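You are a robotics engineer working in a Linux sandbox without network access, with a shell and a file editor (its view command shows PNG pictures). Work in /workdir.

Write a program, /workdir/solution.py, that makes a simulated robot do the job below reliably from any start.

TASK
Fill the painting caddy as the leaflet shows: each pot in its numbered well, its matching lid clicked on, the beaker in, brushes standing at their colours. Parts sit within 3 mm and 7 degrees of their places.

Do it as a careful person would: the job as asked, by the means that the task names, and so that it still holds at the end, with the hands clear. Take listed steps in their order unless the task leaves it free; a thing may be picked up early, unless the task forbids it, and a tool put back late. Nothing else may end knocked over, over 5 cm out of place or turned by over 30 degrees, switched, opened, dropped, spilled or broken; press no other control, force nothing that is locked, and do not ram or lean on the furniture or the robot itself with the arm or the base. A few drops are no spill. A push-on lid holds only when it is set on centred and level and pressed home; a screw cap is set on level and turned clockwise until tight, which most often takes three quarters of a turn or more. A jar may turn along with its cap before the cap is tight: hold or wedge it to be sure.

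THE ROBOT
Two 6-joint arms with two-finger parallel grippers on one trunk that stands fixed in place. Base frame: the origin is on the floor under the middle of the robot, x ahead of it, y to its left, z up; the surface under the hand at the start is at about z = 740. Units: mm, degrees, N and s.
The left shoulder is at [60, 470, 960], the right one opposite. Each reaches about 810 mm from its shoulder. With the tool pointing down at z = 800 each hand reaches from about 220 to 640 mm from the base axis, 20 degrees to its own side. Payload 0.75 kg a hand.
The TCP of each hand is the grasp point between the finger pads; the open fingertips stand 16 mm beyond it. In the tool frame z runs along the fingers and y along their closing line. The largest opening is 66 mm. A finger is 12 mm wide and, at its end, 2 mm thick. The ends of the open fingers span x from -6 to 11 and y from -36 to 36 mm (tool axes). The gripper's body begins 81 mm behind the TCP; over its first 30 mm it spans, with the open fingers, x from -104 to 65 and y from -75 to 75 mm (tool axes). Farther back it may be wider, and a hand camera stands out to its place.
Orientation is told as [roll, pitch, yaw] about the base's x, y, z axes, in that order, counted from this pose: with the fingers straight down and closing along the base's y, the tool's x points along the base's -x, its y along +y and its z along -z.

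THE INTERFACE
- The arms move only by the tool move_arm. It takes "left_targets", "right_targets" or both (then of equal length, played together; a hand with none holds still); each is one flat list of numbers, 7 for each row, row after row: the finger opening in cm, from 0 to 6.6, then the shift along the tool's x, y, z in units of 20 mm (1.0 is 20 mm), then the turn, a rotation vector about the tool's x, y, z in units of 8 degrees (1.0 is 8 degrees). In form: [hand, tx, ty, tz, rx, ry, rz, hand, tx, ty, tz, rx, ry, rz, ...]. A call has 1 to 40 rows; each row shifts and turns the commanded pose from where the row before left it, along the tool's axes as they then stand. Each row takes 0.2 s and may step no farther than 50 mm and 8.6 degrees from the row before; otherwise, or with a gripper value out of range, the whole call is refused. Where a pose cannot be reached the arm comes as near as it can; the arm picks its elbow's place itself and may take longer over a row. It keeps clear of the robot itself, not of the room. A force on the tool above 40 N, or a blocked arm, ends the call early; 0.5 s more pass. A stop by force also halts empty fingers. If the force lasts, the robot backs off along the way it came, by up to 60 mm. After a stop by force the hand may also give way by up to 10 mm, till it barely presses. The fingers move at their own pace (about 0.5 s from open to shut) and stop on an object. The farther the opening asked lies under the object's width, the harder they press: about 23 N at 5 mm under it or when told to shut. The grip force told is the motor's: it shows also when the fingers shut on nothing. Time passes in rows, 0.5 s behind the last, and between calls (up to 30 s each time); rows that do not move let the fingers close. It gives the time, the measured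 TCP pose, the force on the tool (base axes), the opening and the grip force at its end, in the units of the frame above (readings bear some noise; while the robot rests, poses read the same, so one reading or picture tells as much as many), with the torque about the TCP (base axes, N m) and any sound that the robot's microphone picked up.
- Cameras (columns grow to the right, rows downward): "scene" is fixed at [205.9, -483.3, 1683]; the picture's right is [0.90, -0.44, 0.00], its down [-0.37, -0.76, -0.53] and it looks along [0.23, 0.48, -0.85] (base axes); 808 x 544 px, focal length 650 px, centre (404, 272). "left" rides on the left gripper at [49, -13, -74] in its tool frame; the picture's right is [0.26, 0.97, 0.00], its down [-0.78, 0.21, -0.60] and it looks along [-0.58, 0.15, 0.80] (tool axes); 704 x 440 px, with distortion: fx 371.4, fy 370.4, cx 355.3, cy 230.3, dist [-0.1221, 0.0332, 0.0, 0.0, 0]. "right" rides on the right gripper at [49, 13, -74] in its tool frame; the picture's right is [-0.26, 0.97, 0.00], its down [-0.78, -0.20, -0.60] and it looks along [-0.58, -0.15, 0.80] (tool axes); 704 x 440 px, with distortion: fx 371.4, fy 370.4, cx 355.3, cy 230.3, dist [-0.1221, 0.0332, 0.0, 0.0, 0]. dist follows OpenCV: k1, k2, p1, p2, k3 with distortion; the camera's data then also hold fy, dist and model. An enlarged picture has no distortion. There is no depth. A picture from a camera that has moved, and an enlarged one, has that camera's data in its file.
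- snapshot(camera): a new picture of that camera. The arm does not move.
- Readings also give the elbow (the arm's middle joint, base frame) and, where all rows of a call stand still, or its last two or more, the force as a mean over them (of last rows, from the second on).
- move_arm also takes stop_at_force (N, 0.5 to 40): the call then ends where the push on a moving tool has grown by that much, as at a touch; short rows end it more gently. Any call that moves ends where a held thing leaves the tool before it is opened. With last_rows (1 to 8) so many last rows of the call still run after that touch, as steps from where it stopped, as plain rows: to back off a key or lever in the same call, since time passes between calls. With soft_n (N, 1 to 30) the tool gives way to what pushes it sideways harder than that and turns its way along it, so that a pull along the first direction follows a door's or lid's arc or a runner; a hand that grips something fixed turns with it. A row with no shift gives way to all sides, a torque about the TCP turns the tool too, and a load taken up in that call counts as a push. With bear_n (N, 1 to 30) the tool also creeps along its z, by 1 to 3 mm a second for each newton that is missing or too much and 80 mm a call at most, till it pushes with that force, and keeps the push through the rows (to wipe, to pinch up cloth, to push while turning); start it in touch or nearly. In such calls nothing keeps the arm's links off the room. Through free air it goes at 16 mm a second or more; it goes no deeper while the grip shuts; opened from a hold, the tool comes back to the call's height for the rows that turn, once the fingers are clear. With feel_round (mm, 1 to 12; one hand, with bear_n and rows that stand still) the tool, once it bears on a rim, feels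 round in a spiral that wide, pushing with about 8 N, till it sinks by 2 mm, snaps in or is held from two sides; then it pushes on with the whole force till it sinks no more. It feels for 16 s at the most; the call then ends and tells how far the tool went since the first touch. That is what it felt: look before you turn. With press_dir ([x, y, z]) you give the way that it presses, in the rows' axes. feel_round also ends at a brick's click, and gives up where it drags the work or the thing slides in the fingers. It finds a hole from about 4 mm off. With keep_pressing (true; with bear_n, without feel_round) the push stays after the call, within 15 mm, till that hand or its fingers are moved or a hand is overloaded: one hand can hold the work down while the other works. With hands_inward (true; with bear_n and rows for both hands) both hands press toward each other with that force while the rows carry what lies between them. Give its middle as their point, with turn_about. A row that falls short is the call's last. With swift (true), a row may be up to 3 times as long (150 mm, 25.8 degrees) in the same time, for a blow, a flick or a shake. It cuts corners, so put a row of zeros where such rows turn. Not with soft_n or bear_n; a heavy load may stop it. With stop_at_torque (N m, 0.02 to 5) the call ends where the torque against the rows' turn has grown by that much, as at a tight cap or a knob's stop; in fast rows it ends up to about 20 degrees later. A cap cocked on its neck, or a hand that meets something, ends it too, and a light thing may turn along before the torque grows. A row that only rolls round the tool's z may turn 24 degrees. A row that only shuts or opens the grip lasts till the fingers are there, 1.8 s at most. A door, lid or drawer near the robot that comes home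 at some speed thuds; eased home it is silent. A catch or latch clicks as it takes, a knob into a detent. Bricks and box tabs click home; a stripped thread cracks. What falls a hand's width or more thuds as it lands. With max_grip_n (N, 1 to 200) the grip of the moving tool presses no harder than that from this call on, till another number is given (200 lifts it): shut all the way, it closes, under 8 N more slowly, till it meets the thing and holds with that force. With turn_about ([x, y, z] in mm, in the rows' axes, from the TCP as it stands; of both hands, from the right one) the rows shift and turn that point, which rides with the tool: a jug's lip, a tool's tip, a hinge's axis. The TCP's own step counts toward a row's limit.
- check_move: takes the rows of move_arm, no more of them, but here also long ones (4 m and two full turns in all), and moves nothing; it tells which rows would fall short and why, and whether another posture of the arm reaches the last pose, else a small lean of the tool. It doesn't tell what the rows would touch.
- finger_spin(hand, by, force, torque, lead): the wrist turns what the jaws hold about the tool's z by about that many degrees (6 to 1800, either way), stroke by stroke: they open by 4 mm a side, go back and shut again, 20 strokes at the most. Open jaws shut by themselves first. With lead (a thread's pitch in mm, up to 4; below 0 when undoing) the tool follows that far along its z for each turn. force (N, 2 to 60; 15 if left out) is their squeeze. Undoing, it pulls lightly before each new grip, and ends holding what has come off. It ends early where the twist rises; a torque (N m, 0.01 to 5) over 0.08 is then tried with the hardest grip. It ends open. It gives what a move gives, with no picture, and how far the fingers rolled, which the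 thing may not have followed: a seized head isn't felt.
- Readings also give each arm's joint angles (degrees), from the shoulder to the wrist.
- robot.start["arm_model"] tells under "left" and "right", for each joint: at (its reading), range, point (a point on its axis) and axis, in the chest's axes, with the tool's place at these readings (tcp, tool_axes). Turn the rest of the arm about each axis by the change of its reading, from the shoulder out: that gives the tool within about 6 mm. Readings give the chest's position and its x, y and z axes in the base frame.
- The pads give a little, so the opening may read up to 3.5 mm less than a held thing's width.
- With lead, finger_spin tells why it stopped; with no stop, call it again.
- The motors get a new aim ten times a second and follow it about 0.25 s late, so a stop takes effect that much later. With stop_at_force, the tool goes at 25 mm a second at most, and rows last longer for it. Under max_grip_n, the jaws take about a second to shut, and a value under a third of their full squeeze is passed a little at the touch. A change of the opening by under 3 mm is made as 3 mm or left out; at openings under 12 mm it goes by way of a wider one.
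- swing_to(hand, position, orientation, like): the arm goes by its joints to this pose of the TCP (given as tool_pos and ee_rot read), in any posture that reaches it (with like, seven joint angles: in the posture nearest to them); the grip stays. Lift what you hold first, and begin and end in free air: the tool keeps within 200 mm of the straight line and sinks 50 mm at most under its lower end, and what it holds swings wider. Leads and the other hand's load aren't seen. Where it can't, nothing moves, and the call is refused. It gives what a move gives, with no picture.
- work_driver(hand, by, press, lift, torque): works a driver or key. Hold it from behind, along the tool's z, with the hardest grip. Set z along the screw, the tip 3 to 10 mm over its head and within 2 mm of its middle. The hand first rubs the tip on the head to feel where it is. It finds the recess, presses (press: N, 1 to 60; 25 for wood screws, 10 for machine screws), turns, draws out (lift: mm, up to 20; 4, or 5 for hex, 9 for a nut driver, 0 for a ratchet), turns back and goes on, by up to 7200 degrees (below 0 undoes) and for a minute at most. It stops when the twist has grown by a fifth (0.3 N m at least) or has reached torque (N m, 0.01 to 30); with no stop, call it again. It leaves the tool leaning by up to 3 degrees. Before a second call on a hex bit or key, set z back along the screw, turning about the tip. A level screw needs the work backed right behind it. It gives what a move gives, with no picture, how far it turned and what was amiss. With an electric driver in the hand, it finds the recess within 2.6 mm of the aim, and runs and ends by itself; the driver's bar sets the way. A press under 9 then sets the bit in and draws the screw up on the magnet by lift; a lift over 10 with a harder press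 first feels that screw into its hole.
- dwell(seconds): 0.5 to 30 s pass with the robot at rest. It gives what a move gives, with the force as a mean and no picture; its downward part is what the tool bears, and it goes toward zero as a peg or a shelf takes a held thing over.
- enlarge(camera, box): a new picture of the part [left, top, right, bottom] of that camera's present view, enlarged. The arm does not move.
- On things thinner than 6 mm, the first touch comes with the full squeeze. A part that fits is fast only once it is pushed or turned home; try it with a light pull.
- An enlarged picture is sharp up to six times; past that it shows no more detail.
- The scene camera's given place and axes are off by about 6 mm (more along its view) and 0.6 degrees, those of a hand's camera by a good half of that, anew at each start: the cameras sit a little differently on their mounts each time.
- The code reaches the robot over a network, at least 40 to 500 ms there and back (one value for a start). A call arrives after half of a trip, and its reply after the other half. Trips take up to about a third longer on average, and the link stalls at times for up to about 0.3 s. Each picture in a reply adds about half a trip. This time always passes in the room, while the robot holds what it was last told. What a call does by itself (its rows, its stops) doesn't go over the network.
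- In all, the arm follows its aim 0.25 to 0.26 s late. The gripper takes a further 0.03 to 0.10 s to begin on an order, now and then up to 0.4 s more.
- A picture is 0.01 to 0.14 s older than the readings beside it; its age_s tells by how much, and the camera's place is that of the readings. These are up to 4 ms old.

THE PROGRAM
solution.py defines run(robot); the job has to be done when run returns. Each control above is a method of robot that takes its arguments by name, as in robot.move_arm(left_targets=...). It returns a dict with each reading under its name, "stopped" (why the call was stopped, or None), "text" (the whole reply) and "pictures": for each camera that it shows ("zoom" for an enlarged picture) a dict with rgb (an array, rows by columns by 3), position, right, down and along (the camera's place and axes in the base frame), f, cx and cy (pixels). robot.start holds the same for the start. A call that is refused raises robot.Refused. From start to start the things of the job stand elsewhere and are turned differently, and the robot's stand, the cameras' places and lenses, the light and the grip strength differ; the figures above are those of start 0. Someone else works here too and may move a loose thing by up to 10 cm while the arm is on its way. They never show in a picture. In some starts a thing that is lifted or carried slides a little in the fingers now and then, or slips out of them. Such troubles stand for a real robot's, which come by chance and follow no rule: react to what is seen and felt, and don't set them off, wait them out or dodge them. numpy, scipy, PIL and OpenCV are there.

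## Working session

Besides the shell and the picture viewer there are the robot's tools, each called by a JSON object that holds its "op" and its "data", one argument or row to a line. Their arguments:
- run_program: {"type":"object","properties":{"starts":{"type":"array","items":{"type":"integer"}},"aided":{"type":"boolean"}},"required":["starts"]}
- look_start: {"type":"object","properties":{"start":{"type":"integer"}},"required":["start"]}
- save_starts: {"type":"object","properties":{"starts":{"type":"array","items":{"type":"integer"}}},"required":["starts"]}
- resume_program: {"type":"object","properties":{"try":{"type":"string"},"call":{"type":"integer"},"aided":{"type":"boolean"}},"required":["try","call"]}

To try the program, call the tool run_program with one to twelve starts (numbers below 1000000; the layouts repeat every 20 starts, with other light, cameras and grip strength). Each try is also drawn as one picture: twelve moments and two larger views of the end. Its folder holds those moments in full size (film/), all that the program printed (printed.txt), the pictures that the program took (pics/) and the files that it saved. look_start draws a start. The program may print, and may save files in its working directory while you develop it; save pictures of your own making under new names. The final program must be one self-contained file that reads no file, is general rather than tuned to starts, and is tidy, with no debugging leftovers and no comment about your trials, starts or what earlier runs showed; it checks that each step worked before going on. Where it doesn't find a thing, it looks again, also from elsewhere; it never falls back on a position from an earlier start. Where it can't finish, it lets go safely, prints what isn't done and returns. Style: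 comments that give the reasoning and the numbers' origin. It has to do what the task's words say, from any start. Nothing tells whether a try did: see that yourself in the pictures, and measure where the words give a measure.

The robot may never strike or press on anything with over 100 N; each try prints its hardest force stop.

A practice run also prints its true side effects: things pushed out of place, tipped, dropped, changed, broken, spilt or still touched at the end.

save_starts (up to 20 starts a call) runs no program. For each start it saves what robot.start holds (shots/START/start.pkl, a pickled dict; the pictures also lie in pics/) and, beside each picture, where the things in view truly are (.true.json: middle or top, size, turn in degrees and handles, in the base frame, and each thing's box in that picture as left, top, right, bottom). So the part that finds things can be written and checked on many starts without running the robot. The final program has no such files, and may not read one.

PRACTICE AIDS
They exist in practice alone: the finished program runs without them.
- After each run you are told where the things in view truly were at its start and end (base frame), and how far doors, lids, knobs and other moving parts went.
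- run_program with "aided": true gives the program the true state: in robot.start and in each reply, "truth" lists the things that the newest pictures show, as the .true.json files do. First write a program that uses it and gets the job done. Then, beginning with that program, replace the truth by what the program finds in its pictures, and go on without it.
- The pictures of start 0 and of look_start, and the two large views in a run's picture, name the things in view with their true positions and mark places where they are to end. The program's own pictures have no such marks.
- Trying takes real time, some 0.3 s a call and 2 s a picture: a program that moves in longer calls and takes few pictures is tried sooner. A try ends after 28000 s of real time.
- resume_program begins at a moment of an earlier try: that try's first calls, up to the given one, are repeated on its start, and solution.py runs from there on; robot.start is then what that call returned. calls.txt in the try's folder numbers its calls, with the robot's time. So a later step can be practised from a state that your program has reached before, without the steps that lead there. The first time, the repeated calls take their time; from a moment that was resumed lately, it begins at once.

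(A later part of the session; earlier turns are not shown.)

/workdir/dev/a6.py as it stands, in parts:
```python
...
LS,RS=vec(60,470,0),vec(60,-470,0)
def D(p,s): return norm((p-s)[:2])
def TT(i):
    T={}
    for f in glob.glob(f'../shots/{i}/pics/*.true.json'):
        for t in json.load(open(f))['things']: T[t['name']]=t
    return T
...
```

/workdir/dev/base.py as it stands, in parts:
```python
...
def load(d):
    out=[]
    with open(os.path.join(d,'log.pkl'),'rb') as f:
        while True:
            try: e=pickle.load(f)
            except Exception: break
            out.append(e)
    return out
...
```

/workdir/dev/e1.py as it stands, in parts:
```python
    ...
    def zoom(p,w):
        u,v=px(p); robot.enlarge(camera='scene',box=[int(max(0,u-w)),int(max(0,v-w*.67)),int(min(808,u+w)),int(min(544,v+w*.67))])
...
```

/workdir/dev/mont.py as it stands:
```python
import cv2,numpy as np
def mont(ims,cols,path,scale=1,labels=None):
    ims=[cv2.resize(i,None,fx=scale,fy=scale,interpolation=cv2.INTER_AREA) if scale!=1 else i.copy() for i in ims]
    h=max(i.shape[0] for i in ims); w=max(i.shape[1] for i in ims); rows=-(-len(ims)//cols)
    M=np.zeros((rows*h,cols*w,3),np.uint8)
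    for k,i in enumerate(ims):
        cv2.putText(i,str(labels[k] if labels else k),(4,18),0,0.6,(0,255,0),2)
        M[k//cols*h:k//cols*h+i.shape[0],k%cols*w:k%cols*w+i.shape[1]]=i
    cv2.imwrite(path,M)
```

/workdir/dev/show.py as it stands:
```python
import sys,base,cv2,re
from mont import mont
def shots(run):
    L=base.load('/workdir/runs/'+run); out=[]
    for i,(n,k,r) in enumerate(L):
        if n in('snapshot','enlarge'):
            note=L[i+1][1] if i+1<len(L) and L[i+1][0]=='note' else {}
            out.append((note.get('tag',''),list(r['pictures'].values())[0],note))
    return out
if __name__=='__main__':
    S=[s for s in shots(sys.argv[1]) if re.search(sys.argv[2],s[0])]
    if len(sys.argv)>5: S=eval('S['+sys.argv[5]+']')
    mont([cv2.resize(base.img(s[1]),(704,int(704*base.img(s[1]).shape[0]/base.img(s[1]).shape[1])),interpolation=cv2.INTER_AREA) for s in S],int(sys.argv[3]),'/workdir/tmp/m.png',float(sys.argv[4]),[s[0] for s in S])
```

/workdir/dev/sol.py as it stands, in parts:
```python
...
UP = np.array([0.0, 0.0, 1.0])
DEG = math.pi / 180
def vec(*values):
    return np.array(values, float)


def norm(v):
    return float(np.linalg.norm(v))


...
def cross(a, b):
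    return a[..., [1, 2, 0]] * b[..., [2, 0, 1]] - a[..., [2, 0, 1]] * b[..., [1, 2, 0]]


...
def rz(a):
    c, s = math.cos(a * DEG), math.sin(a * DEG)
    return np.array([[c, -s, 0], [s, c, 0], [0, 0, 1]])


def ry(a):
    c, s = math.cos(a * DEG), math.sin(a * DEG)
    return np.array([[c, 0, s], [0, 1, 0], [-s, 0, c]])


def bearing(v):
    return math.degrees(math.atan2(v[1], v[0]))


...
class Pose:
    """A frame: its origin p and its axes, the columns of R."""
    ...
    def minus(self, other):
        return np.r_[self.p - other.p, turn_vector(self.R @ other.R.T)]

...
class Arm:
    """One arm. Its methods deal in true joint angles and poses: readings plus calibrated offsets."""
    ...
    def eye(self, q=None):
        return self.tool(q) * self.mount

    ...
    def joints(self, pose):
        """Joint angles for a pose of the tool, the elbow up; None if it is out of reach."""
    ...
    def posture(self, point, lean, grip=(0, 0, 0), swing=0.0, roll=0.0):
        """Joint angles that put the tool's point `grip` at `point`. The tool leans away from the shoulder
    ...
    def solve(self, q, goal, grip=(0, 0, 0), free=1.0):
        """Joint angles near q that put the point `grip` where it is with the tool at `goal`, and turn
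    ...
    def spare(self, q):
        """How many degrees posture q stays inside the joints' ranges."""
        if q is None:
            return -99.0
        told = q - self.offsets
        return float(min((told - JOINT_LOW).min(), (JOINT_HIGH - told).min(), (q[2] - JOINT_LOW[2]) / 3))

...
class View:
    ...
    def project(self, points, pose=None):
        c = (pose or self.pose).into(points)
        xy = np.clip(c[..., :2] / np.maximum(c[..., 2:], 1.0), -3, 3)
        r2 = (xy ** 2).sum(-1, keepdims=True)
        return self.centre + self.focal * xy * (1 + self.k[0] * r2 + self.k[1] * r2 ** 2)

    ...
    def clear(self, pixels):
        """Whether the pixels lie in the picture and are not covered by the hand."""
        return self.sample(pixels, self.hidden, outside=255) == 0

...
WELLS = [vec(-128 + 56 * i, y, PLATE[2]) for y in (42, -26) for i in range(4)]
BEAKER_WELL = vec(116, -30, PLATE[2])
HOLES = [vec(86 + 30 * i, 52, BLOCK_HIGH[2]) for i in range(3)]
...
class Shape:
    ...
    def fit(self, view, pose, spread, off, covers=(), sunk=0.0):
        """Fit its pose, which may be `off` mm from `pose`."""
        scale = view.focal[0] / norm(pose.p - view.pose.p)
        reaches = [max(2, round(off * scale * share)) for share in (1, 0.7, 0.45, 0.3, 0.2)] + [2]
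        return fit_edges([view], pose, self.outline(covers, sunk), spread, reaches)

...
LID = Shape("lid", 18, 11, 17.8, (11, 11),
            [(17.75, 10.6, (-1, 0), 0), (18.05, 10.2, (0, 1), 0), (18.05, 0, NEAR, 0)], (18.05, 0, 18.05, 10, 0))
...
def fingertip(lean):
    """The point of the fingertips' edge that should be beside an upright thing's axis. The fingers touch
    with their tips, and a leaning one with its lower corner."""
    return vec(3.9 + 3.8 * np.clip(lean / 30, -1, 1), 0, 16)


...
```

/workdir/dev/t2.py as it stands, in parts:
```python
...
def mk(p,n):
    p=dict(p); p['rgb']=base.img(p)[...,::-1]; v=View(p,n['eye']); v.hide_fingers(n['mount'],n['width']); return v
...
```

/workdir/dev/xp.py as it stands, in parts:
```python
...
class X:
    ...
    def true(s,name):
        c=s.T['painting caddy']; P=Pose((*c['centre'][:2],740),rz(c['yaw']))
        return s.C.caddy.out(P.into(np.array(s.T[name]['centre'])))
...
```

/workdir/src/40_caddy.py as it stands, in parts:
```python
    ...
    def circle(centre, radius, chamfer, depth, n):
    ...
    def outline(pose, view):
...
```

View /workdir/tmp/m.png

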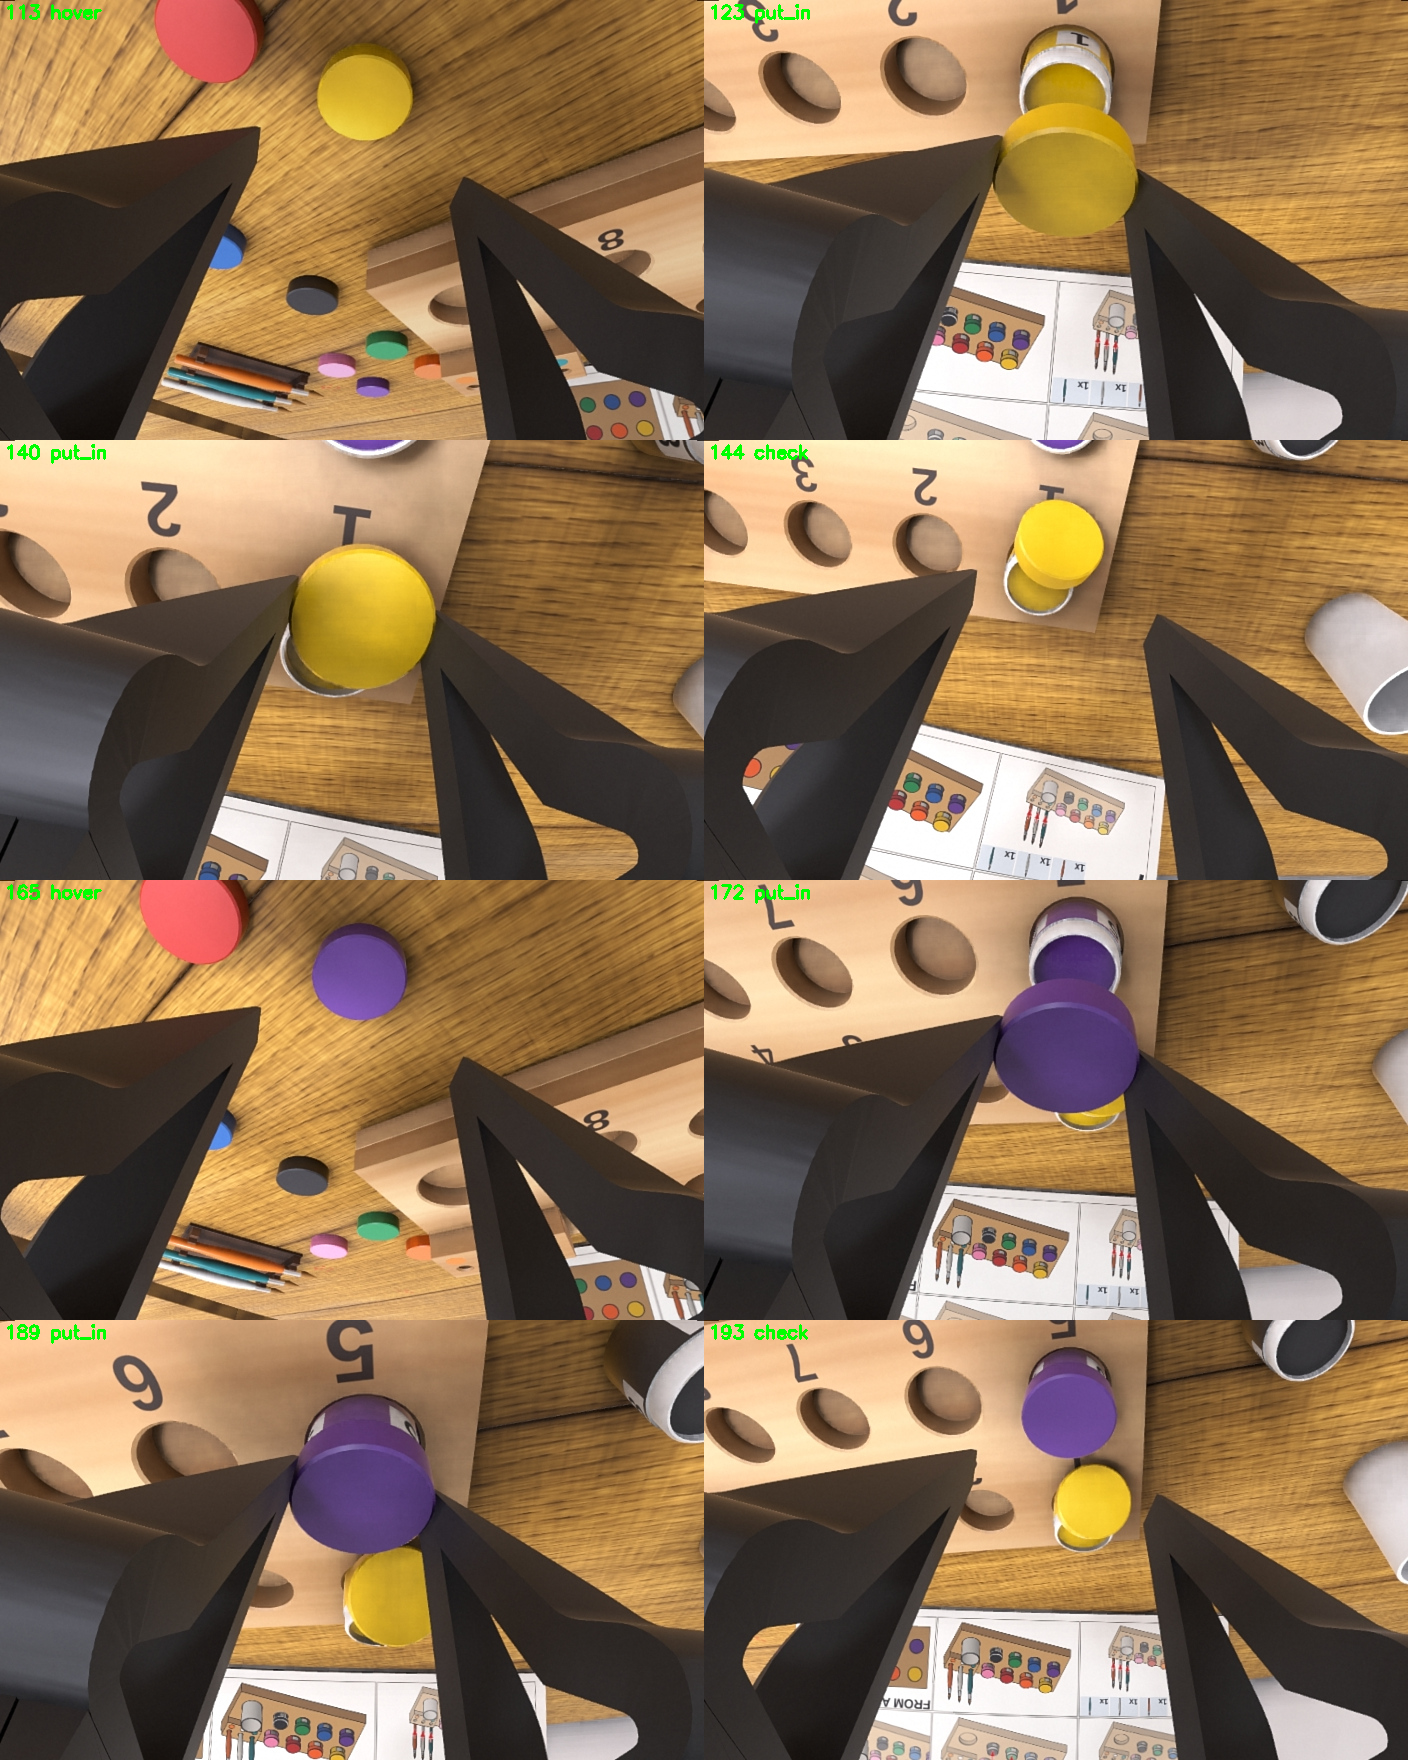

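```bash
cd /workdir/dev; cat > t7.py <<'E'
import base,sys
L=[e for e in base.load('/workdir/runs/'+sys.argv[1]) if e[0]!='note']
for i in map(int,sys.argv[2:]):
    n,k,r=L[i]; print('---',i,n,len(k.get('left_targets',k.get('right_targets',[])))//7); print(r['text'][:900]); 
print([k for k in r])
E
python3 t7.py 009_start4 133 185; python3 - <<'E'
import sys; sys.path.insert(0,'/workdir/dev')
import base
L=[e for e in base.load('/workdir/runs/009_start4') if e[0]!='note']
for i in list(range(123,141))+list(range(172,191)):
    r=L[i][2]; print(i,L[i][0],r['left_tool_pos'],r['left_ee_rot'],r['left_joint angles'],r['left_wrist_force'],r['left_grip_width'],r['left_grip_force'])
E
ls ../runs/009_start4; tail -5 ../runs/009_start4/calls.txt
```

```text
--- 133 move_arm 6
clock: 260.6
left_tool_pos: [616.4, 212.7, 811.5]
left_ee_rot: [-1.3, -2.9, -15.8]
left_wrist_force: [-7.6, 3.5, -0.9]
left_moment: [0.03, -0.11, -0.1]
left_grip_width: 35.3
left_grip_force: 32.8
left_joint angles: [24.5, 70.1, 0.0, 19.0, 0.9, 87.9, 8.6]
left_elbow: [334.9, 343.9, 1006.1]
right_tool_pos: [328.5, -431.1, 955.4]
right_ee_rot: [1.1, -8.9, 4.0]
right_wrist_force: [2.5, 1.3, 0.2]
right_moment: [-0.06, -0.04, 0.07]
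right_grip_width: 48.2
right_grip_force: 0.1
right_joint angles: [7.8, -18.5, 0.0, 130.2, 0.6, 59.4, 3.4]
right_elbow: [21.9, -475.1, 1262.9]
left joints allow a turn about the tool's z of: [180.0, -160.0]
chest position: [0.2, -0.1, 959.8]
chest axes: [[1.0, 0.0, 0.0], [0.0, 1.0, 0.0], [0.0, 0.0, 1.0]]
--- 185 move_arm 2
clock: 351.8
left_tool_pos: [559.2, 212.3, 802.4]
left_ee_rot: [4.0, -13.1, -31.7]
left_wrist_force: [-7.5, 4.1, 17.6]
left_moment: [-0.06, -0.02, -0.05]
left_grip_width: 35.3
left_grip_force: 32.7
left_joint angles: [28.5, 43.7, 0.0, 73.9, -4.3, 49.3, -0.4]
left_elbow: [280.1, 350.9, 1135.8]
right_tool_pos: [326.6, -435.0, 956.6]
right_ee_rot: [0.7, -8.8, 4.1]
right_wrist_force: [2.2, 0.8, -0.3]
right_moment: [0.02, -0.04, -0.03]
right_grip_width: 47.9
right_grip_force: 0.0
right_joint angles: [7.3, -19.0, 0.0, 130.3, 0.2, 59.9, 3.0]
right_elbow: [18.7, -475.0, 1263.1]
left joints allow a turn about the tool's z of: [170.0, -170.0]
chest position: [-0.1, -0.2, 959.8]
chest axes: [[1.0, 0.0, 0.0004], [0.0, 1.0, 0.0001], [-0.0004, -0.0001, 1.0]]
heard: snap
['stopped', 'text', 'clock', 'left_tool_pos', 'left_ee_rot', 'left_wrist_force', 'left_moment', 'left_grip_width', 'left_grip_force', 'left_joint angles', 'left_elbow', 'right_tool_pos', 'right_ee_rot', 'right_wrist_force', 'right_moment', 'right_grip_width', 'right_grip_force', 'right_joint angles', 'right_elbow', "left joints allow a turn about the tool's z of", 'chest position', 'chest axes', 'heard', 'pictures']
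calls.txt
film
film.png
log.pkl
log.txt
pics
printed.txt
purple_lid.job
purple_pot.job
solution.py
survey.job
yellow_lid.job
yellow_pot.job
190 357.0 s move_arm
191 358.2 s move_arm
192 360.3 s move_arm
193 360.6 s snapshot
194 364.0 s move_armTraceback (most recent call last):
  File "<stdin>", line 5, in <module>
KeyError: 'left_tool_pos'
```

```bash
cd /workdir/dev; cat a6.py; python3 a6.py; cat a10.py; ls ../shots/0 ../shots/0/pics; cat ../shots/0/pics/000_scene.true.json | head -c 1500
```

```text
from sol import *
import json,glob
np.set_printoptions(precision=0,suppress=True,linewidth=220)
LS,RS=vec(60,470,0),vec(60,-470,0)
def D(p,s): return norm((p-s)[:2])
def TT(i):
    T={}
    for f in glob.glob(f'../shots/{i}/pics/*.true.json'):
        for t in json.load(open(f))['things']: T[t['name']]=t
    return T
if __name__=='__main__':
  for i in range(20):
    T=TT(i); c=T['painting caddy']; P=Pose((*c['centre'][:2],740),rz(c['yaw']))
    w=[D(P.out(x),LS) for x in WELLS]
    br=[T.get(n+' class brush') for n in('teal','white','orange')]
    pots=[D(np.array(t['centre']),LS) for n,t in T.items() if 'paint pot' in n]
    b=T.get('rinse beaker')
    print(i,P.p[:2],c['yaw'],'wells',np.array(w)[[1,2,3,7]],'bw',round(D(P.out(BEAKER_WELL),LS)),round(D(P.out(BEAKER_WELL),RS)),'holesR',np.array([D(P.out(h),RS) for h in HOLES]),'L',np.array([D(P.out(h),LS) for h in HOLES]),'pot',round(max(pots)),'bk',b and round(D(np.array(b['centre']),LS)),'br',np.array([D(np.array(t['centre']),RS) for t in br if t]),np.array([t['yaw']+90-bearing(np.array(t['centre'])-RS) for t in br if t]))
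0 [569. 119.] -90.0 wells [618. 645. 676. 621.] bw 669 673 holesR [753. 734. 715.] L [711. 730. 749.] pot 558 bk 647 br [581. 568. 598.] [-20. -16. -24.]
1 [587.  88.] -86.0 wells [642. 674. 709. 658.] bw 711 670 holesR [754. 737. 721.] L [747. 767. 788.] pot 543 bk 579 br [615. 585. 648.] [-45. -42. -48.]
2 [563. 107.] -107.0 wells [642. 656. 673. 610.] bw 641 648 holesR [713. 687. 662.] L [700. 713. 727.] pot 582 bk 705 br [454. 434. 479.] [-30. -25. -35.]
3 [615. 108.] -85.0 wells [656. 687. 720. 669.] bw 719 706 holesR [790. 774. 758.] L [757. 777. 798.] pot 572 bk 602 br [471. 477. 470.] [ 5. 10. -0.]
4 [570.  86.] -96.0 wells [643. 667. 695. 638.] bw 682 645 holesR [722. 701. 680.] L [729. 746. 764.] pot 522 bk 610 br [536. 540. 537.] [ 2.  7. -3.]
5 [549.  92.] -99.0 wells [626. 648. 674. 616.] bw 658 632 holesR [705. 682. 660.] L [707. 723. 741.] pot 519 bk 583 br [597. 568. 628.] [-42. -38. -45.]
6 [607. 103.] -100.0 wells [673. 691. 714. 653.] bw 688 680 holesR [755. 732. 710.] L [743. 758. 774.] pot 575 bk 729 br [637. 631. 645.] [ -9.  -5. -13.]
7 [524.  14.] -89.0 wells [634. 670. 709. 663.] bw 720 570 holesR [653. 636. 619.] L [749. 771. 794.] pot 685 bk 593 br [402. 394. 414.] [-13.  -6. -19.]
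8 [588. 108.] -96.0 wells [648. 670. 696. 638.] bw 679 673 holesR [750. 729. 708.] L [729. 745. 762.] pot 574 bk 658 br [592. 600. 586.] [ 9. 13.  5.]
9 [575. 106.] -114.0 wells [662. 669. 680. 615.] bw 635 653 holesR [711. 683. 656.] L [702. 712. 722.] pot 575 bk 641 br [443. 426. 465.] [-26. -21. -31.]
10 [628.  90.] -91.0 wells [685. 711. 740. 685.] bw 730 696 holesR [779. 760. 743.] L [775. 793. 812.] pot 558 bk 726 br [524. 492. 558.] [-48. -45. -51.]
11 [605. 101.] -70.0 wells [629. 671. 715. 677.] bw 740 717 holesR [804. 795. 786.] L [758. 783. 808.] pot 620 bk 601 br [399. 363. 437.] [-56. -52. -59.]
12 [559.  91.] -98.0 wells [634. 656. 683. 625.] bw 667 639 holesR [714. 691. 670.] L [716. 733. 750.] pot 568 bk 655 br [434. 431. 441.] [ -7.  -1. -13.]
13 [527. -16.] -90.0 wells [656. 693. 732. 686.] bw 744 552 holesR [636. 619. 604.] L [772. 795. 818.] pot 595 bk 680 br [515. 501. 533.] [-22. -17. -26.]
14 [598. 105.] -100.0 wells [664. 683. 705. 645.] bw 681 675 holesR [749. 727. 704.] L [735. 750. 766.] pot 586 bk 557 br [493. 484. 506.] [-14.  -9. -19.]
15 [554. 104.] -83.0 wells [601. 636. 673. 625.] bw 681 660 holesR [744. 728. 712.] L [712. 734. 756.] pot 576 bk 580 br [552. 532. 576.] [-30. -26. -34.]
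16 [569.  96.] -103.0 wells [647. 665. 686. 625.] bw 661 646 holesR [716. 692. 669.] L [716. 730. 746.] pot 560 bk 718 br [549. 537. 565.] [-18. -14. -23.]
17 [577.  86.] -87.0 wells [636. 667. 702. 651.] bw 703 660 holesR [743. 726. 709.] L [740. 760. 781.] pot 539 bk 710 br [520. 508. 535.] [-17. -12. -21.]
18 [556.  84.] -86.0 wells [617. 650. 686. 638.] bw 692 644 holesR [728. 710. 694.] L [725. 746. 768.] pot 553 bk 616 br [500. 505. 500.] [ 3.  8. -2.]
19 [626. 100.] -80.0 wells [663. 697. 734. 686.] bw 741 716 holesR [802. 789. 776.] L [773. 795. 817.] pot 523 bk 620 br [432. 422. 447.] [-16. -10. -21.]
from t2 import *
from mont import mont
ims=[]
for run in('007_start4','007_start0'):
    L=base.load('../runs/'+run); T={}
    for n,k,r in L[:30]:
        t=r.get('truth') or []; t=t['things'] if isinstance(t,dict) else t
        T.update({x['name']:x for x in t})
    c=T['painting caddy']; P=Pose((*c['centre'][:2],740),rz(c['yaw'])); b=T['teal class brush']
    S=[s for s in show.shots(run) if s[0].startswith('brush')]
    for t,p,n in (S[2],S[4],S[5]):
        v=mk(p,n); B=n['caddy']*P.inverse()*Pose(b['centre'],rz(b['yaw']+90))
        s,w=np.meshgrid(np.arange(-90,90,.125),np.arange(-12,12,.125)); im=v.sample(v.project(B.out(np.dstack([s,w,0*s]))))
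        m=np.clip((im[...,1]-im[...,0]+10)/50,0,1); wd=(m>.5).sum(0)/8; on=np.nonzero(wd>2)[0]
        print(t,'teal from',on[0]/8-90,'to',on[-1]/8-90,'w',wd[on[0]+np.array([4,8,16,24,40]+list(range(80,on[-1]-on[0],80)))])
        im=np.ascontiguousarray(im[...,::-1].astype(np.uint8))
        for x in range(0,1440,80): cv2.line(im,(x,0),(x,10),(0,255,0))
        ims.append(im)
mont(ims[1:3]+ims[4:],1,'../tmp/m.png')
../shots/0:
pics
start.pkl

../shots/0/pics:
000_left.json
000_left.png
000_left.true.json
000_right.json
000_right.png
000_right.true.json
000_scene.json
000_scene.png
000_scene.true.json
{"time_s": 0.0, "things": [{"name": "painting caddy", "centre": [569.0, 119.0, 764.0], "size": [320.0, 150.0, 48.0], "yaw": -90.0, "tilt": 0, "foot_top_z": [740.0, 788.0], "box": [367, 139, 524, 309]}, {"name": "yellow paint pot", "centre": [617.0, 434.0, 758.0], "size": [32.0, 32.0, 36.0], "yaw": -98.0, "tilt": 0, "foot_top_z": [740.0, 776.0], "box": [379, 85, 395, 109]}, {"name": "orange paint pot", "centre": [412.0, 464.0, 758.0], "size": [32.0, 32.0, 36.0], "yaw": -72.0, "tilt": 0, "foot_top_z": [740.0, 776.0], "box": [277, 110, 293, 132]}, {"name": "red paint pot", "centre": [606.0, 523.0, 758.0], "size": [32.0, 32.0, 36.0], "yaw": -56.0, "tilt": 0, "foot_top_z": [740.0, 776.0], "box": [356, 60, 372, 84]}, {"name": "pink paint pot", "centre": [392.0, 295.0, 758.0], "size": [32.0, 32.0, 36.0], "yaw": -135.0, "tilt": 0, "foot_top_z": [740.0, 776.0], "box": [299, 170, 316, 194]}, {"name": "purple paint pot", "centre": [503.0, 530.0, 758.0], "size": [32.0, 32.0, 36.0], "yaw": -95.0, "tilt": 0, "foot_top_z": [740.0, 776.0], "box": [308, 75, 325, 96]}, {"name": "blue paint pot", "centre": [529.0, 384.0, 758.0], "size": [32.0, 32.0, 36.0], "yaw": -33.0, "tilt": 0, "foot_top_z":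 [740.0, 776.0], "box": [349, 115, 366, 139]}, {"name": "green paint pot", "centre": [448.0, 395.0, 758.0], "size": [32.0, 32.0, 36.0], "yaw": -84.0, "tilt": 0, "foot_top_z": [740.0, 776.0], "box": [308, 125, 326, 149]}, {"name": "black paint pot", "centre": [558.0, 326.0, 758.0], "size": [32.0, 32.0, 36.
```

```bash
cd /workdir/dev; cat > a11.py <<'E'
from sol import *
class R: start=__import__('pickle').load(open('/workdir/shots/0/start.pkl','rb'))
arm=Arm(R,'left')
def reach(z,lean,spare,grip=None):
    best=None;lo=None
    for r in range(150,850,2):
        q=arm.posture(arm.shoulder*(1,1,0)+vec(r,0,z),lean,fingertip(lean) if grip is None else grip)
        if arm.spare(q)>=spare:
            best=r; lo=lo or r
    return lo,best
for lean in (0,12,20,25,30,35,40,45,50,55,60):
    print(lean,'potT',reach(760.5,lean,.7),'potW',reach(776.5,lean,2),'lidT',reach(743,lean,.7),'lidW',reach(787,lean,3.5),'bkT',reach(792,lean,.7),'bkW',reach(808,lean,2))
for lean in (-45,-40,-35,-30,-25,-20,-10,0): print(lean,'brush pick',reach(756,lean,1,vec(3.9,0,8)))
for lean in (45,50,55,60,65,70,80,90): print(lean,'brush place',reach(758+92,lean,1,vec(3.9,0,8)),reach(788+92+10,lean,1,vec(3.9,0,8)))
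E
python3 a11.py
```

```text
0 potT (150, 596) potW (150, 594) lidT (150, 592) lidW (150, 594) bkT (150, 596) bkW (150, 596)
12 potT (150, 638) potW (150, 638) lidT (150, 636) lidW (150, 636) bkT (150, 640) bkW (150, 640)
20 potT (168, 666) potW (166, 666) lidT (168, 662) lidW (164, 664) bkT (162, 668) bkW (154, 668)
25 potT (186, 682) potW (184, 682) lidT (184, 678) lidW (182, 680) bkT (180, 684) bkW (174, 684)
30 potT (202, 696) potW (202, 696) lidT (198, 692) lidW (200, 696) bkT (200, 700) bkW (194, 700)
35 potT (216, 710) potW (218, 712) lidT (212, 706) lidW (218, 710) bkT (218, 716) bkW (214, 716)
40 potT (230, 722) potW (232, 724) lidT (222, 718) lidW (234, 724) bkT (234, 730) bkW (232, 730)
45 potT (240, 734) potW (244, 736) lidT (228, 728) lidW (246, 734) bkT (248, 742) bkW (248, 742)
50 potT (244, 742) potW (254, 744) lidT (230, 736) lidW (258, 744) bkT (258, 752) bkW (262, 752)
55 potT (246, 748) potW (258, 750) lidT (234, 740) lidW (264, 750) bkT (266, 760) bkW (270, 762)
60 potT (252, 752) potW (256, 754) lidT (260, 742) lidW (266, 754) bkT (268, 766) bkW (276, 768)
-45 brush pick (150, 430)
-40 brush pick (150, 448)
-35 brush pick (150, 466)
-30 brush pick (150, 484)
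-25 brush pick (150, 502)
-20 brush pick (150, 520)
-10 brush pick (150, 556)
0 brush pick (150, 592)
45 brush place (236, 744) (206, 744)
50 brush place (254, 756) (232, 756)
55 brush place (268, 766) (254, 768)
60 brush place (278, 774) (272, 778)
65 brush place (286, 778) (286, 786)
70 brush place (288, 782) (294, 790)
80 brush place (310, 778) (300, 794)
90 brush place (380, 764) (344, 784)
```

```bash
cd /workdir/dev; cat > a12.py <<'E'
from a6 import *
import pickle
class R: start=pickle.load(open('/workdir/shots/0/start.pkl','rb'))
arms={s:Arm(R,s) for s in('left','right')}
def cands(P):
    out={}
    for name,side,pt,ax in (('bw front','right',(116,-65,20),1),('bw right','right',(150,-30,20),0),('w8 front','left',(40,-59,20),1),('w8 frontR','right',(40,-59,20),1),('w7 front','left',(-16,-59,20),1)):
        arm=arms[side]; G=P.out(pt); along=P.R[:,1-ax]
        along=along*np.sign(along@(G-arm.shoulder)); res=None
        for lean in range(0,60,3):
            Rm=rz(bearing(along))@ry(180-lean)
            q=arm.joints(Pose(G-Rm@fingertip(lean),Rm))
            if arm.spare(q)>2: res=(lean,int(q[3]),int(q[4])); break
        out[name]=res
    return out
def pulled(P,pt,u,d,c=163):
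    for _ in range(int(d)):
        r=(P.R@pt); n=cross(UP,r)*(1,1,0); F=np.linalg.solve(np.eye(3)+np.outer(n,n)/c**2,u)
        P=Pose(P.p+F,rz(n@F/c**2/DEG)@P.R)
    return P
def far(P): return max(D(P.out(x),LS) for x in WELLS),D(P.out(BEAKER_WELL),LS),max(D(P.out(h),RS) for h in HOLES)
for i in range(20):
    T=TT(i); c=T['painting caddy']; P=Pose((*c['centre'][:2],740),rz(c['yaw']))
    f=np.array(far(P))
    if (f>(700,705,750)).any():
        print(i,f,cands(P))
        for pt in (vec(116,-65,0),vec(150,-30,0)):
          for d in range(5,90,5):
            Q=pulled(P,pt,vec(-1,0,0),d)
            if (np.array(far(Q))<(700,705,750)).all() or norm(Q.p-P.p)>40: print('   ',d,np.array(far(Q)),round(norm(Q.p-P.p)),round(Q.minus(P)[5])); break
E
python3 a12.py
```

```text
0 [676. 669. 753.] {'bw front': (24, 20, 62), 'bw right': (24, -19, 62), 'w8 front': (3, -2, 77), 'w8 frontR': None, 'w7 front': (0, 0, 69)}
    5 [673. 666. 749.] 4 -1
    5 [674. 666. 750.] 3 -1
1 [709. 711. 754.] {'bw front': (24, 21, 66), 'bw right': (21, -14, 62), 'w8 front': (18, -14, 66), 'w8 frontR': None, 'w7 front': (3, -2, 76)}
    20 [700. 698. 736.] 14 -3
    25 [699. 695. 735.] 14 -4
3 [720. 719. 790.] {'bw front': None, 'bw right': (36, -29, 49), 'w8 front': (24, -20, 63), 'w8 frontR': None, 'w7 front': (6, -4, 76)}
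    45 [698. 689. 750.] 32 -7
    55 [697. 683. 747.] 31 -9
6 [714. 688. 755.] {'bw front': (24, 17, 60), 'bw right': (33, -32, 61), 'w8 front': (18, -17, 73), 'w8 frontR': None, 'w7 front': (3, -2, 79)}
    25 [700. 672. 732.] 20 -3
    35 [698. 666. 726.] 22 -6
7 [709. 720. 653.] {'bw front': (0, 0, 65), 'bw right': (0, 0, 67), 'w8 front': (18, -12, 66), 'w8 frontR': (3, 2, 78), 'w7 front': (3, -2, 77)}
    30 [697. 704. 626.] 22 -4
    30 [699. 704. 630.] 17 -5
8 [696. 679. 750.] {'bw front': (24, 18, 59), 'bw right': (27, -24, 62), 'w8 front': (9, -7, 75), 'w8 frontR': None, 'w7 front': (0, 0, 75)}
    5 [694. 676. 746.] 4 -1
    5 [694. 676. 746.] 3 -1
10 [740. 730. 779.] {'bw front': (42, 43, 54), 'bw right': (33, -28, 54), 'w8 front': (39, -40, 59), 'w8 frontR': None, 'w7 front': (18, -16, 70)}
    55 [712. 694. 728.] 41 -8
    70 [711. 685. 721.] 42 -12
11 [715. 740. 804.] {'bw front': None, 'bw right': (39, -21, 36), 'w8 front': (24, -15, 57), 'w8 frontR': None, 'w7 front': (6, -3, 76)}
    65 [687. 698. 750.] 41 -11
    75 [683. 690. 751.] 40 -13
13 [732. 744. 636.] {'bw front': (0, 0, 61), 'bw right': (0, 0, 63), 'w8 front': (30, -24, 55), 'w8 frontR': (0, 0, 76), 'w7 front': (12, -8, 70)}
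    55 [713. 717. 585.] 41 -8
    70 [711. 709. 578.] 41 -12
14 [705. 681. 749.] {'bw front': (24, 17, 58), 'bw right': (30, -28, 63), 'w8 front': (12, -11, 76), 'w8 frontR': None, 'w7 front': (0, 0, 78)}
    10 [700. 674. 740.] 8 -1
    15 [698. 671. 737.] 9 -2
17 [702. 703. 743.] {'bw front': (18, 15, 69), 'bw right': (18, -12, 64), 'w8 front': (15, -11, 69), 'w8 frontR': None, 'w7 front': (0, 0, 78)}
    5 [700. 700. 739.] 3 -1
    5 [700. 700. 739.] 3 -1
19 [734. 741. 802.] {'bw front': None, 'bw right': (39, -29, 42), 'w8 front': (30, -25, 57), 'w8 frontR': None, 'w7 front': (12, -9, 72)}
    60 [706. 702. 749.] 41 -9
    75 [702. 692. 745.] 41 -13
```

```bash
cd /workdir/dev; python3 - <<'E'
import show,base,cv2
S=show.shots('008_start22'); print([s[0] for s in S])
S=[s for s in S if s[0]=='leaflet']
im=base.img(S[0][1]); print(im.shape); cv2.imwrite('/workdir/tmp/m.png',im[::-1,::-1])
E
ls ../start0 ../start0/pics ../pics | head -40; python3 -c "
import json;d=json.load(open('/workdir/shots/0/pics/000_scene.true.json'));print(d.keys());print([ (t['name'],[k for k in t if k not in('name','centre','size','yaw','tilt','foot_top_z','box')]) for t in d['things']])"
```

```text
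['cal', 'cal', 'cal', 'cal', 'cal', 'cal', 'cal', 'cal', 'cal', 'cal', 'survey', 'survey', 'survey', 'survey', 'hover rinse beaker', 'hover yellow paint pot', 'hover purple paint pot', 'leaflet', 'survey', 'survey', 'survey', 'survey', 'hover orange pot lid']
(440, 704, 3)
../pics:

../start0:
pics

../start0/pics:
000_left.json
000_left.png
000_right.json
000_right.png
000_scene.json
000_scene.png
dict_keys(['time_s', 'things'])
[('painting caddy', []), ('yellow paint pot', []), ('orange paint pot', []), ('red paint pot', []), ('pink paint pot', []), ('purple paint pot', []), ('blue paint pot', []), ('green paint pot', []), ('black paint pot', []), ('rinse beaker', []), ('teal class brush', []), ('white class brush', []), ('orange class brush', []), ('yellow pot lid', []), ('orange pot lid', []), ('red pot lid', [])]
```

View /workdir/tmp/m.png

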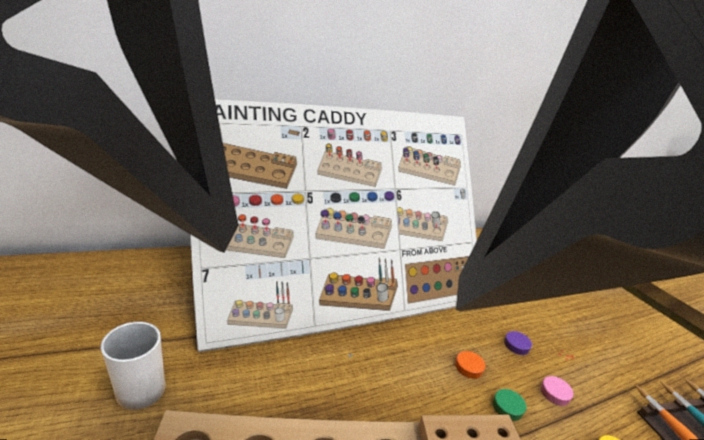

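```bash
cd /workdir/dev; python3 - <<'E'
import base,cv2,glob
from mont import mont
for d in sorted(glob.glob('/workdir/runs/00[2-7]*')):
    L=base.load(d); z=[(i,k) for i,(n,k,r) in enumerate(L) if n=='enlarge']
    print(d,len(z),z[:14])
E
ls /workdir/tmp | head -80
```

```text
D1.pkl
D2.pkl
a.png
b.png
det.pkl
m.png
m0.png
m12.png
m16.png
m4.png
m8.pngTraceback (most recent call last):
  File "<stdin>", line 4, in <module>
  File "/workdir/dev/base.py", line 30, in load
    with open(os.path.join(d,'log.pkl'),'rb') as f:
         ~~~~^^^^^^^^^^^^^^^^^^^^^^^^^^^^^^^^
FileNotFoundError: [Errno 2] No such file or directory: '/workdir/runs/002_start0/log.pkl'
```

```bash
cd /workdir/dev; ls ../runs/002_start0 ../runs/002_start0/pics | head -60; python3 - <<'E'
import base,cv2,glob,os
for d in sorted(glob.glob('/workdir/runs/00[3-7]*')):
    if not os.path.exists(d+'/log.pkl'): continue
    L=base.load(d); z=[(i,k) for i,(n,k,r) in enumerate(L) if n=='enlarge']
    print(d,len(z),z[:6])
E
```

```text
../runs/002_start0:
calls.txt
film
film.png
pics
printed.txt
solution.py

../runs/002_start0/pics:
000_left.json
000_left.png
000_right.json
000_right.png
000_scene.json
000_scene.png
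001_zoom.json
001_zoom.png
002_zoom.json
002_zoom.png
003_zoom.json
003_zoom.png
004_zoom.json
004_zoom.png
005_zoom.json
005_zoom.png
006_zoom.json
006_zoom.png
007_zoom.json
007_zoom.png
008_zoom.json
008_zoom.png
009_zoom.json
009_zoom.png
010_zoom.json
010_zoom.png
/workdir/runs/004_start0 5 [(4, {'camera': 'scene', 'box': [309, 127, 569, 302]}), (26, {'camera': 'scene', 'box': [258, 81, 458, 215]}), (32, {'camera': 'scene', 'box': [254, 56, 454, 190]}), (36, {'camera': 'scene', 'box': [258, 35, 458, 169]}), (40, {'camera': 'scene', 'box': [235, 31, 435, 165]})]
/workdir/runs/004_start1 5 [(4, {'camera': 'scene', 'box': [325, 159, 585, 333]}), (26, {'camera': 'scene', 'box': [287, 103, 487, 237]}), (32, {'camera': 'scene', 'box': [285, 76, 485, 210]}), (36, {'camera': 'scene', 'box': [290, 54, 490, 188]}), (40, {'camera': 'scene', 'box': [269, 47, 469, 181]})]
/workdir/runs/004_start4 5 [(4, {'camera': 'scene', 'box': [207, 184, 467, 358]}), (26, {'camera': 'scene', 'box': [297, 192, 497, 326]}), (32, {'camera': 'scene', 'box': [299, 164, 499, 298]}), (36, {'camera': 'scene', 'box': [291, 136, 491, 270]}), (40, {'camera': 'scene', 'box': [315, 135, 515, 269]})]
/workdir/runs/005_start2 0 []
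/workdir/runs/005_start3 0 []
/workdir/runs/006_start0 0 []
/workdir/runs/006_start1 0 []
/workdir/runs/007_start0 18 [(40, {'camera': 'left', 'box': [264, 46, 464, 186]}), (50, {'camera': 'left', 'box': [262, 119, 462, 259]}), (55, {'camera': 'left', 'box': [267, 122, 467, 262]}), (61, {'camera': 'left', 'box': [273, 38, 473, 178]}), (67, {'camera': 'left', 'box': [264, 110, 464, 250]}), (79, {'camera': 'left', 'box': [268, 152, 468, 292]})]
/workdir/runs/007_start4 18 [(40, {'camera': 'left', 'box': [254, 46, 454, 186]}), (49, {'camera': 'left', 'box': [256, 107, 456, 247]}), (54, {'camera': 'left', 'box': [261, 109, 461, 249]}), (60, {'camera': 'left', 'box': [271, 31, 471, 171]}), (66, {'camera': 'left', 'box': [257, 94, 457, 234]}), (78, {'camera': 'left', 'box': [255, 157, 455, 297]})]
```

```bash
cd /workdir/dev; python3 - <<'E'
import cv2,glob
from mont import mont
F=sorted(glob.glob('/workdir/runs/002_start0/pics/*zoom.png'))
ims=[cv2.resize(cv2.imread(f),(400,270)) for f in F]
mont(ims,4,'/workdir/tmp/m.png',1.0,[f[-12:] for f in F])
E
```

```text
(no output)
```

View /workdir/tmp/m.png

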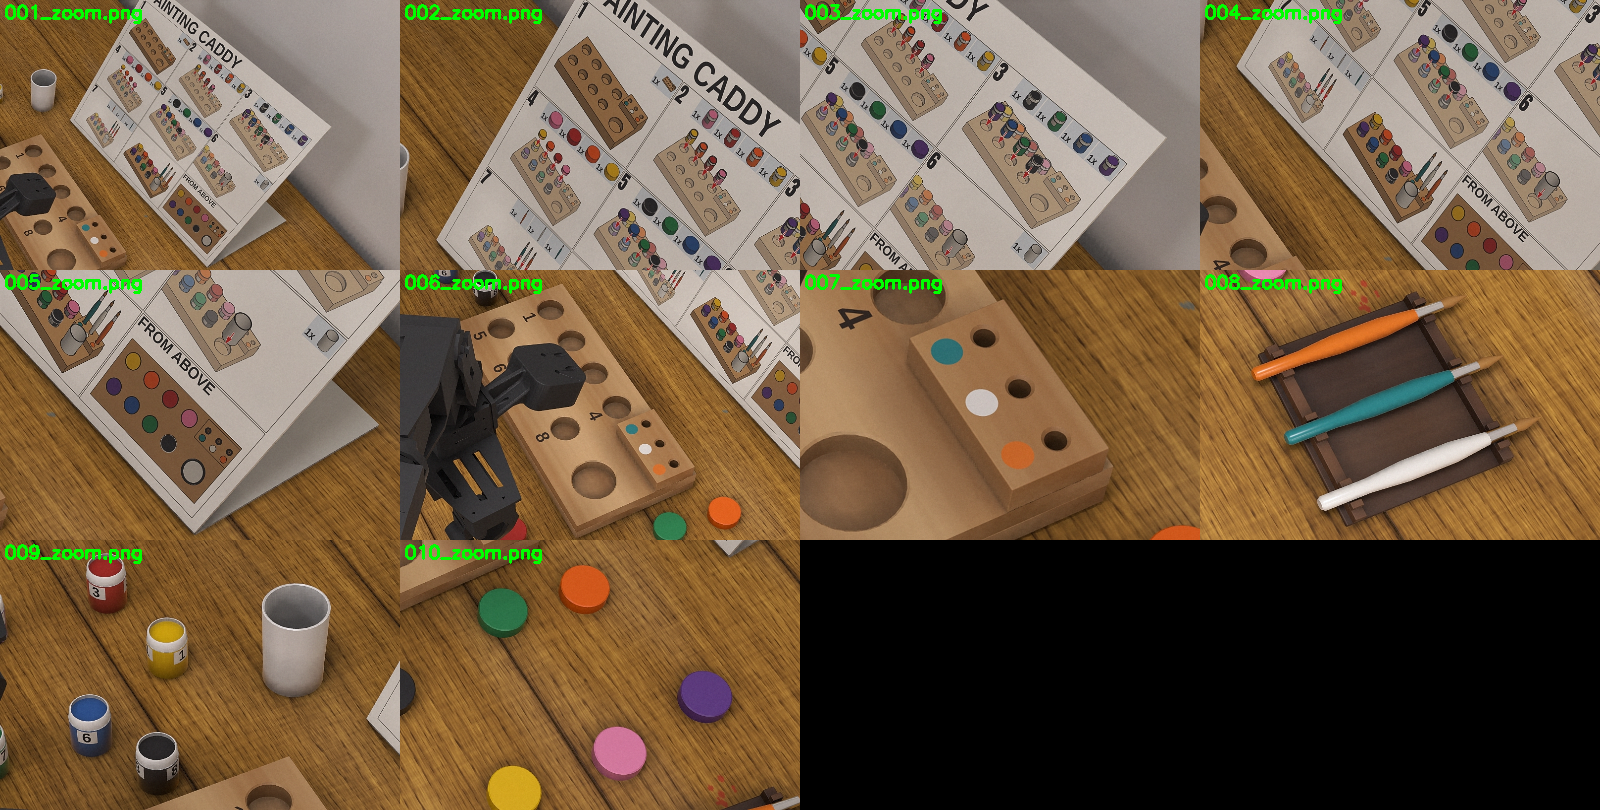

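```bash
cd /workdir/dev; cat > ov.py <<'E'
from t2 import *
from mont import mont
def overlay(v,shape,pose,z=4,half=110,col=(0,255,0),im=None,**k):
    pts,_,_=shape.outline(**k)(pose,v); px=v.project(pts); c=np.round(np.median(px,0)).astype(int) if im is None else im[1]
    if im is None:
        M=np.array([[z,0,(half-c[0])*z],[0,z,(half*.8-c[1])*z]],float)
        I=cv2.warpAffine(v.rgb[...,::-1].astype(np.uint8).copy(),M,(2*half*z,int(1.6*half*z)),flags=cv2.INTER_CUBIC)
    else: I=im[0]
    for p,ok in zip(px,v.clear(px)):
        if ok: cv2.circle(I,(int(round((p[0]-c[0]+half)*z)),int(round((p[1]-c[1]+half*.8)*z))),2,col,-1)
    return I,c
if __name__=='__main__':
    ims=[]
    for run,tags in(('009_start4',('105','123','157','172')),('009_start0',('115',))):
        for t,p,n in show.shots(run):
            if t.split()[0] in tags:
                v=mk(p,n); P=n['tool']*n['hold']; im=overlay(v,LID,P,z=3,half=90,col=(0,0,255))
                for off in (0.7,1.2,2,3):
                    f=LID.fit(v,P,(3,3,3,4,4,.01),off); print(t,off,f.agree,f.visible,f.pose.minus(P))
                    if off==1.2: overlay(v,LID,f.pose,z=3,half=90,im=im)
                ims.append(im[0])
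    mont(ims,3,'../tmp/m.png')
E
python3 ov.py
```

```text
Traceback (most recent call last):
  File "/workdir/dev/ov.py", line 16, in <module>
    if t.split()[0] in tags:
       ~~~~~~~~~^^^
IndexError: list index out of range
```

View /workdir/tmp/m.png

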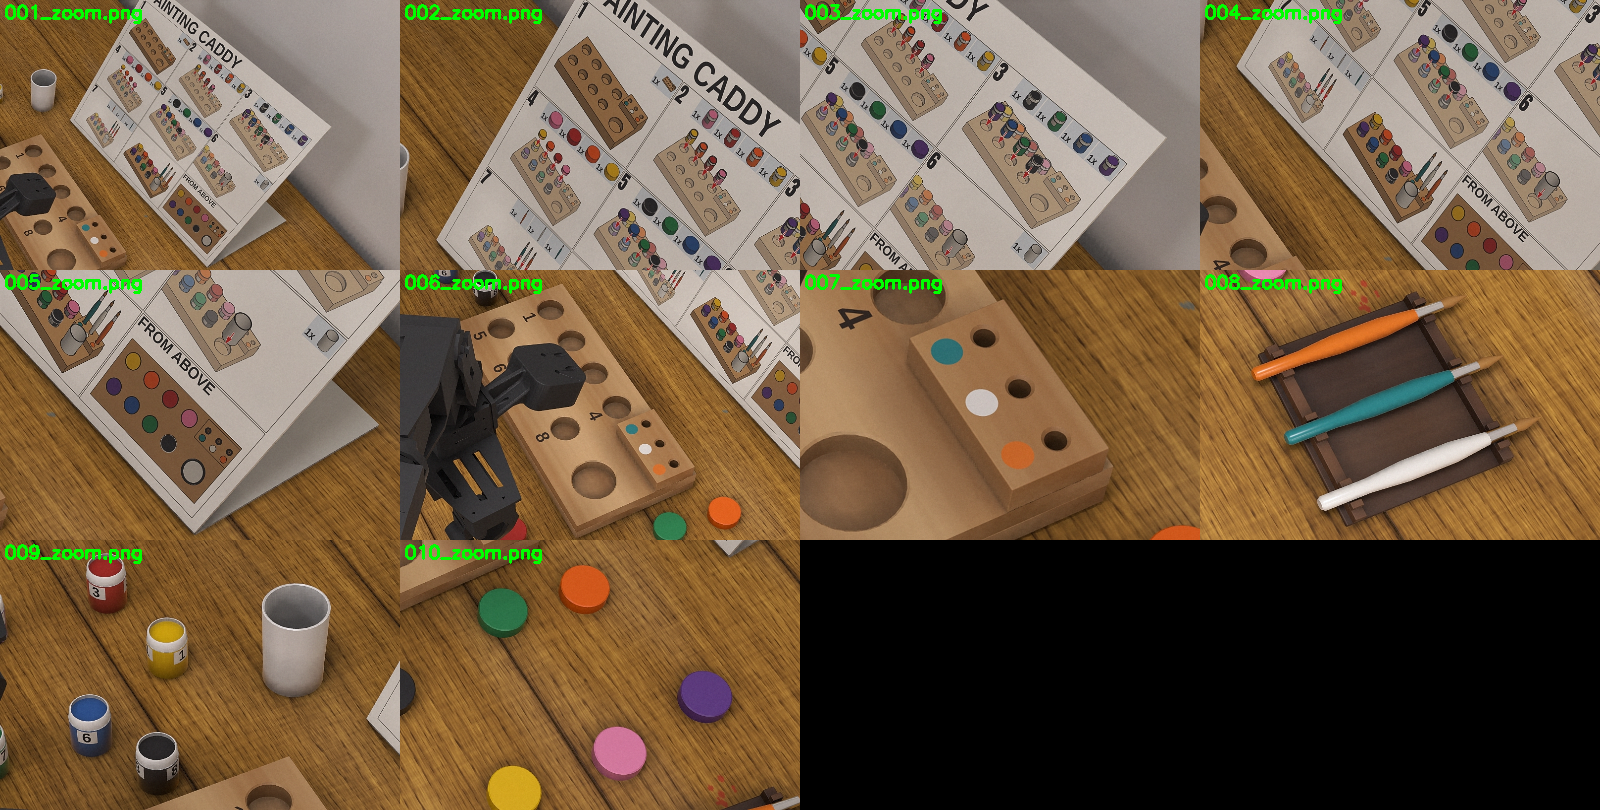

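```bash
cd /workdir/dev; sed -i "s/if t.split()\[0\] in tags/if t.split(' ')[0] in tags/" ov.py; python3 ov.py
```

```text
105 set_down 0.7 0 38 [0. 0. 0. 0. 0. 0.]
105 set_down 1.2 0 38 [0. 0. 0. 0. 0. 0.]
105 set_down 2 29 36 [0.85 0.92 1.05 0.1  0.09 0.  ]
105 set_down 3 28 36 [0.76 0.87 1.16 0.06 0.18 0.  ]
123 put_in 0.7 33 38 [ 0.58  0.04 -0.54  0.2  -0.5  -0.  ]
123 put_in 1.2 33 38 [ 0.64  0.03 -0.6   0.14 -0.55 -0.  ]
123 put_in 2 26 38 [ 1.1   0.12 -0.61 -0.12  2.02  0.  ]
123 put_in 3 28 38 [ 1.13  0.06 -0.7  -0.62  1.9   0.  ]
157 set_down 0.7 34 34 [ 0.62  0.42 -0.26  0.31 -0.16  0.  ]
157 set_down 1.2 34 34 [ 0.62  0.44 -0.28  0.34 -0.18 -0.  ]
157 set_down 2 34 34 [ 0.58  0.39 -0.24  0.27 -0.16 -0.  ]
157 set_down 3 34 34 [ 0.6   0.43 -0.27  0.3  -0.21  0.  ]
172 put_in 0.7 36 37 [ 0.21  0.01  0.06 -0.17  0.13  0.  ]
172 put_in 1.2 36 37 [ 0.25  0.    0.04 -0.15  0.06 -0.  ]
172 put_in 2 36 37 [ 0.23  0.    0.05 -0.2   0.09 -0.  ]
172 put_in 3 33 39 [ 0.81  0.04 -0.22 -1.55  2.11 -0.  ]
115 set_down 0.7 34 39 [ 0.31  0.52 -0.38  0.3  -0.01  0.  ]
115 set_down 1.2 34 39 [ 0.3   0.53 -0.4   0.32  0.09 -0.  ]
115 set_down 2 34 39 [ 0.32  0.53 -0.39  0.33 -0.02  0.  ]
115 set_down 3 34 39 [ 0.31  0.53 -0.38  0.31  0.01  0.  ]
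```

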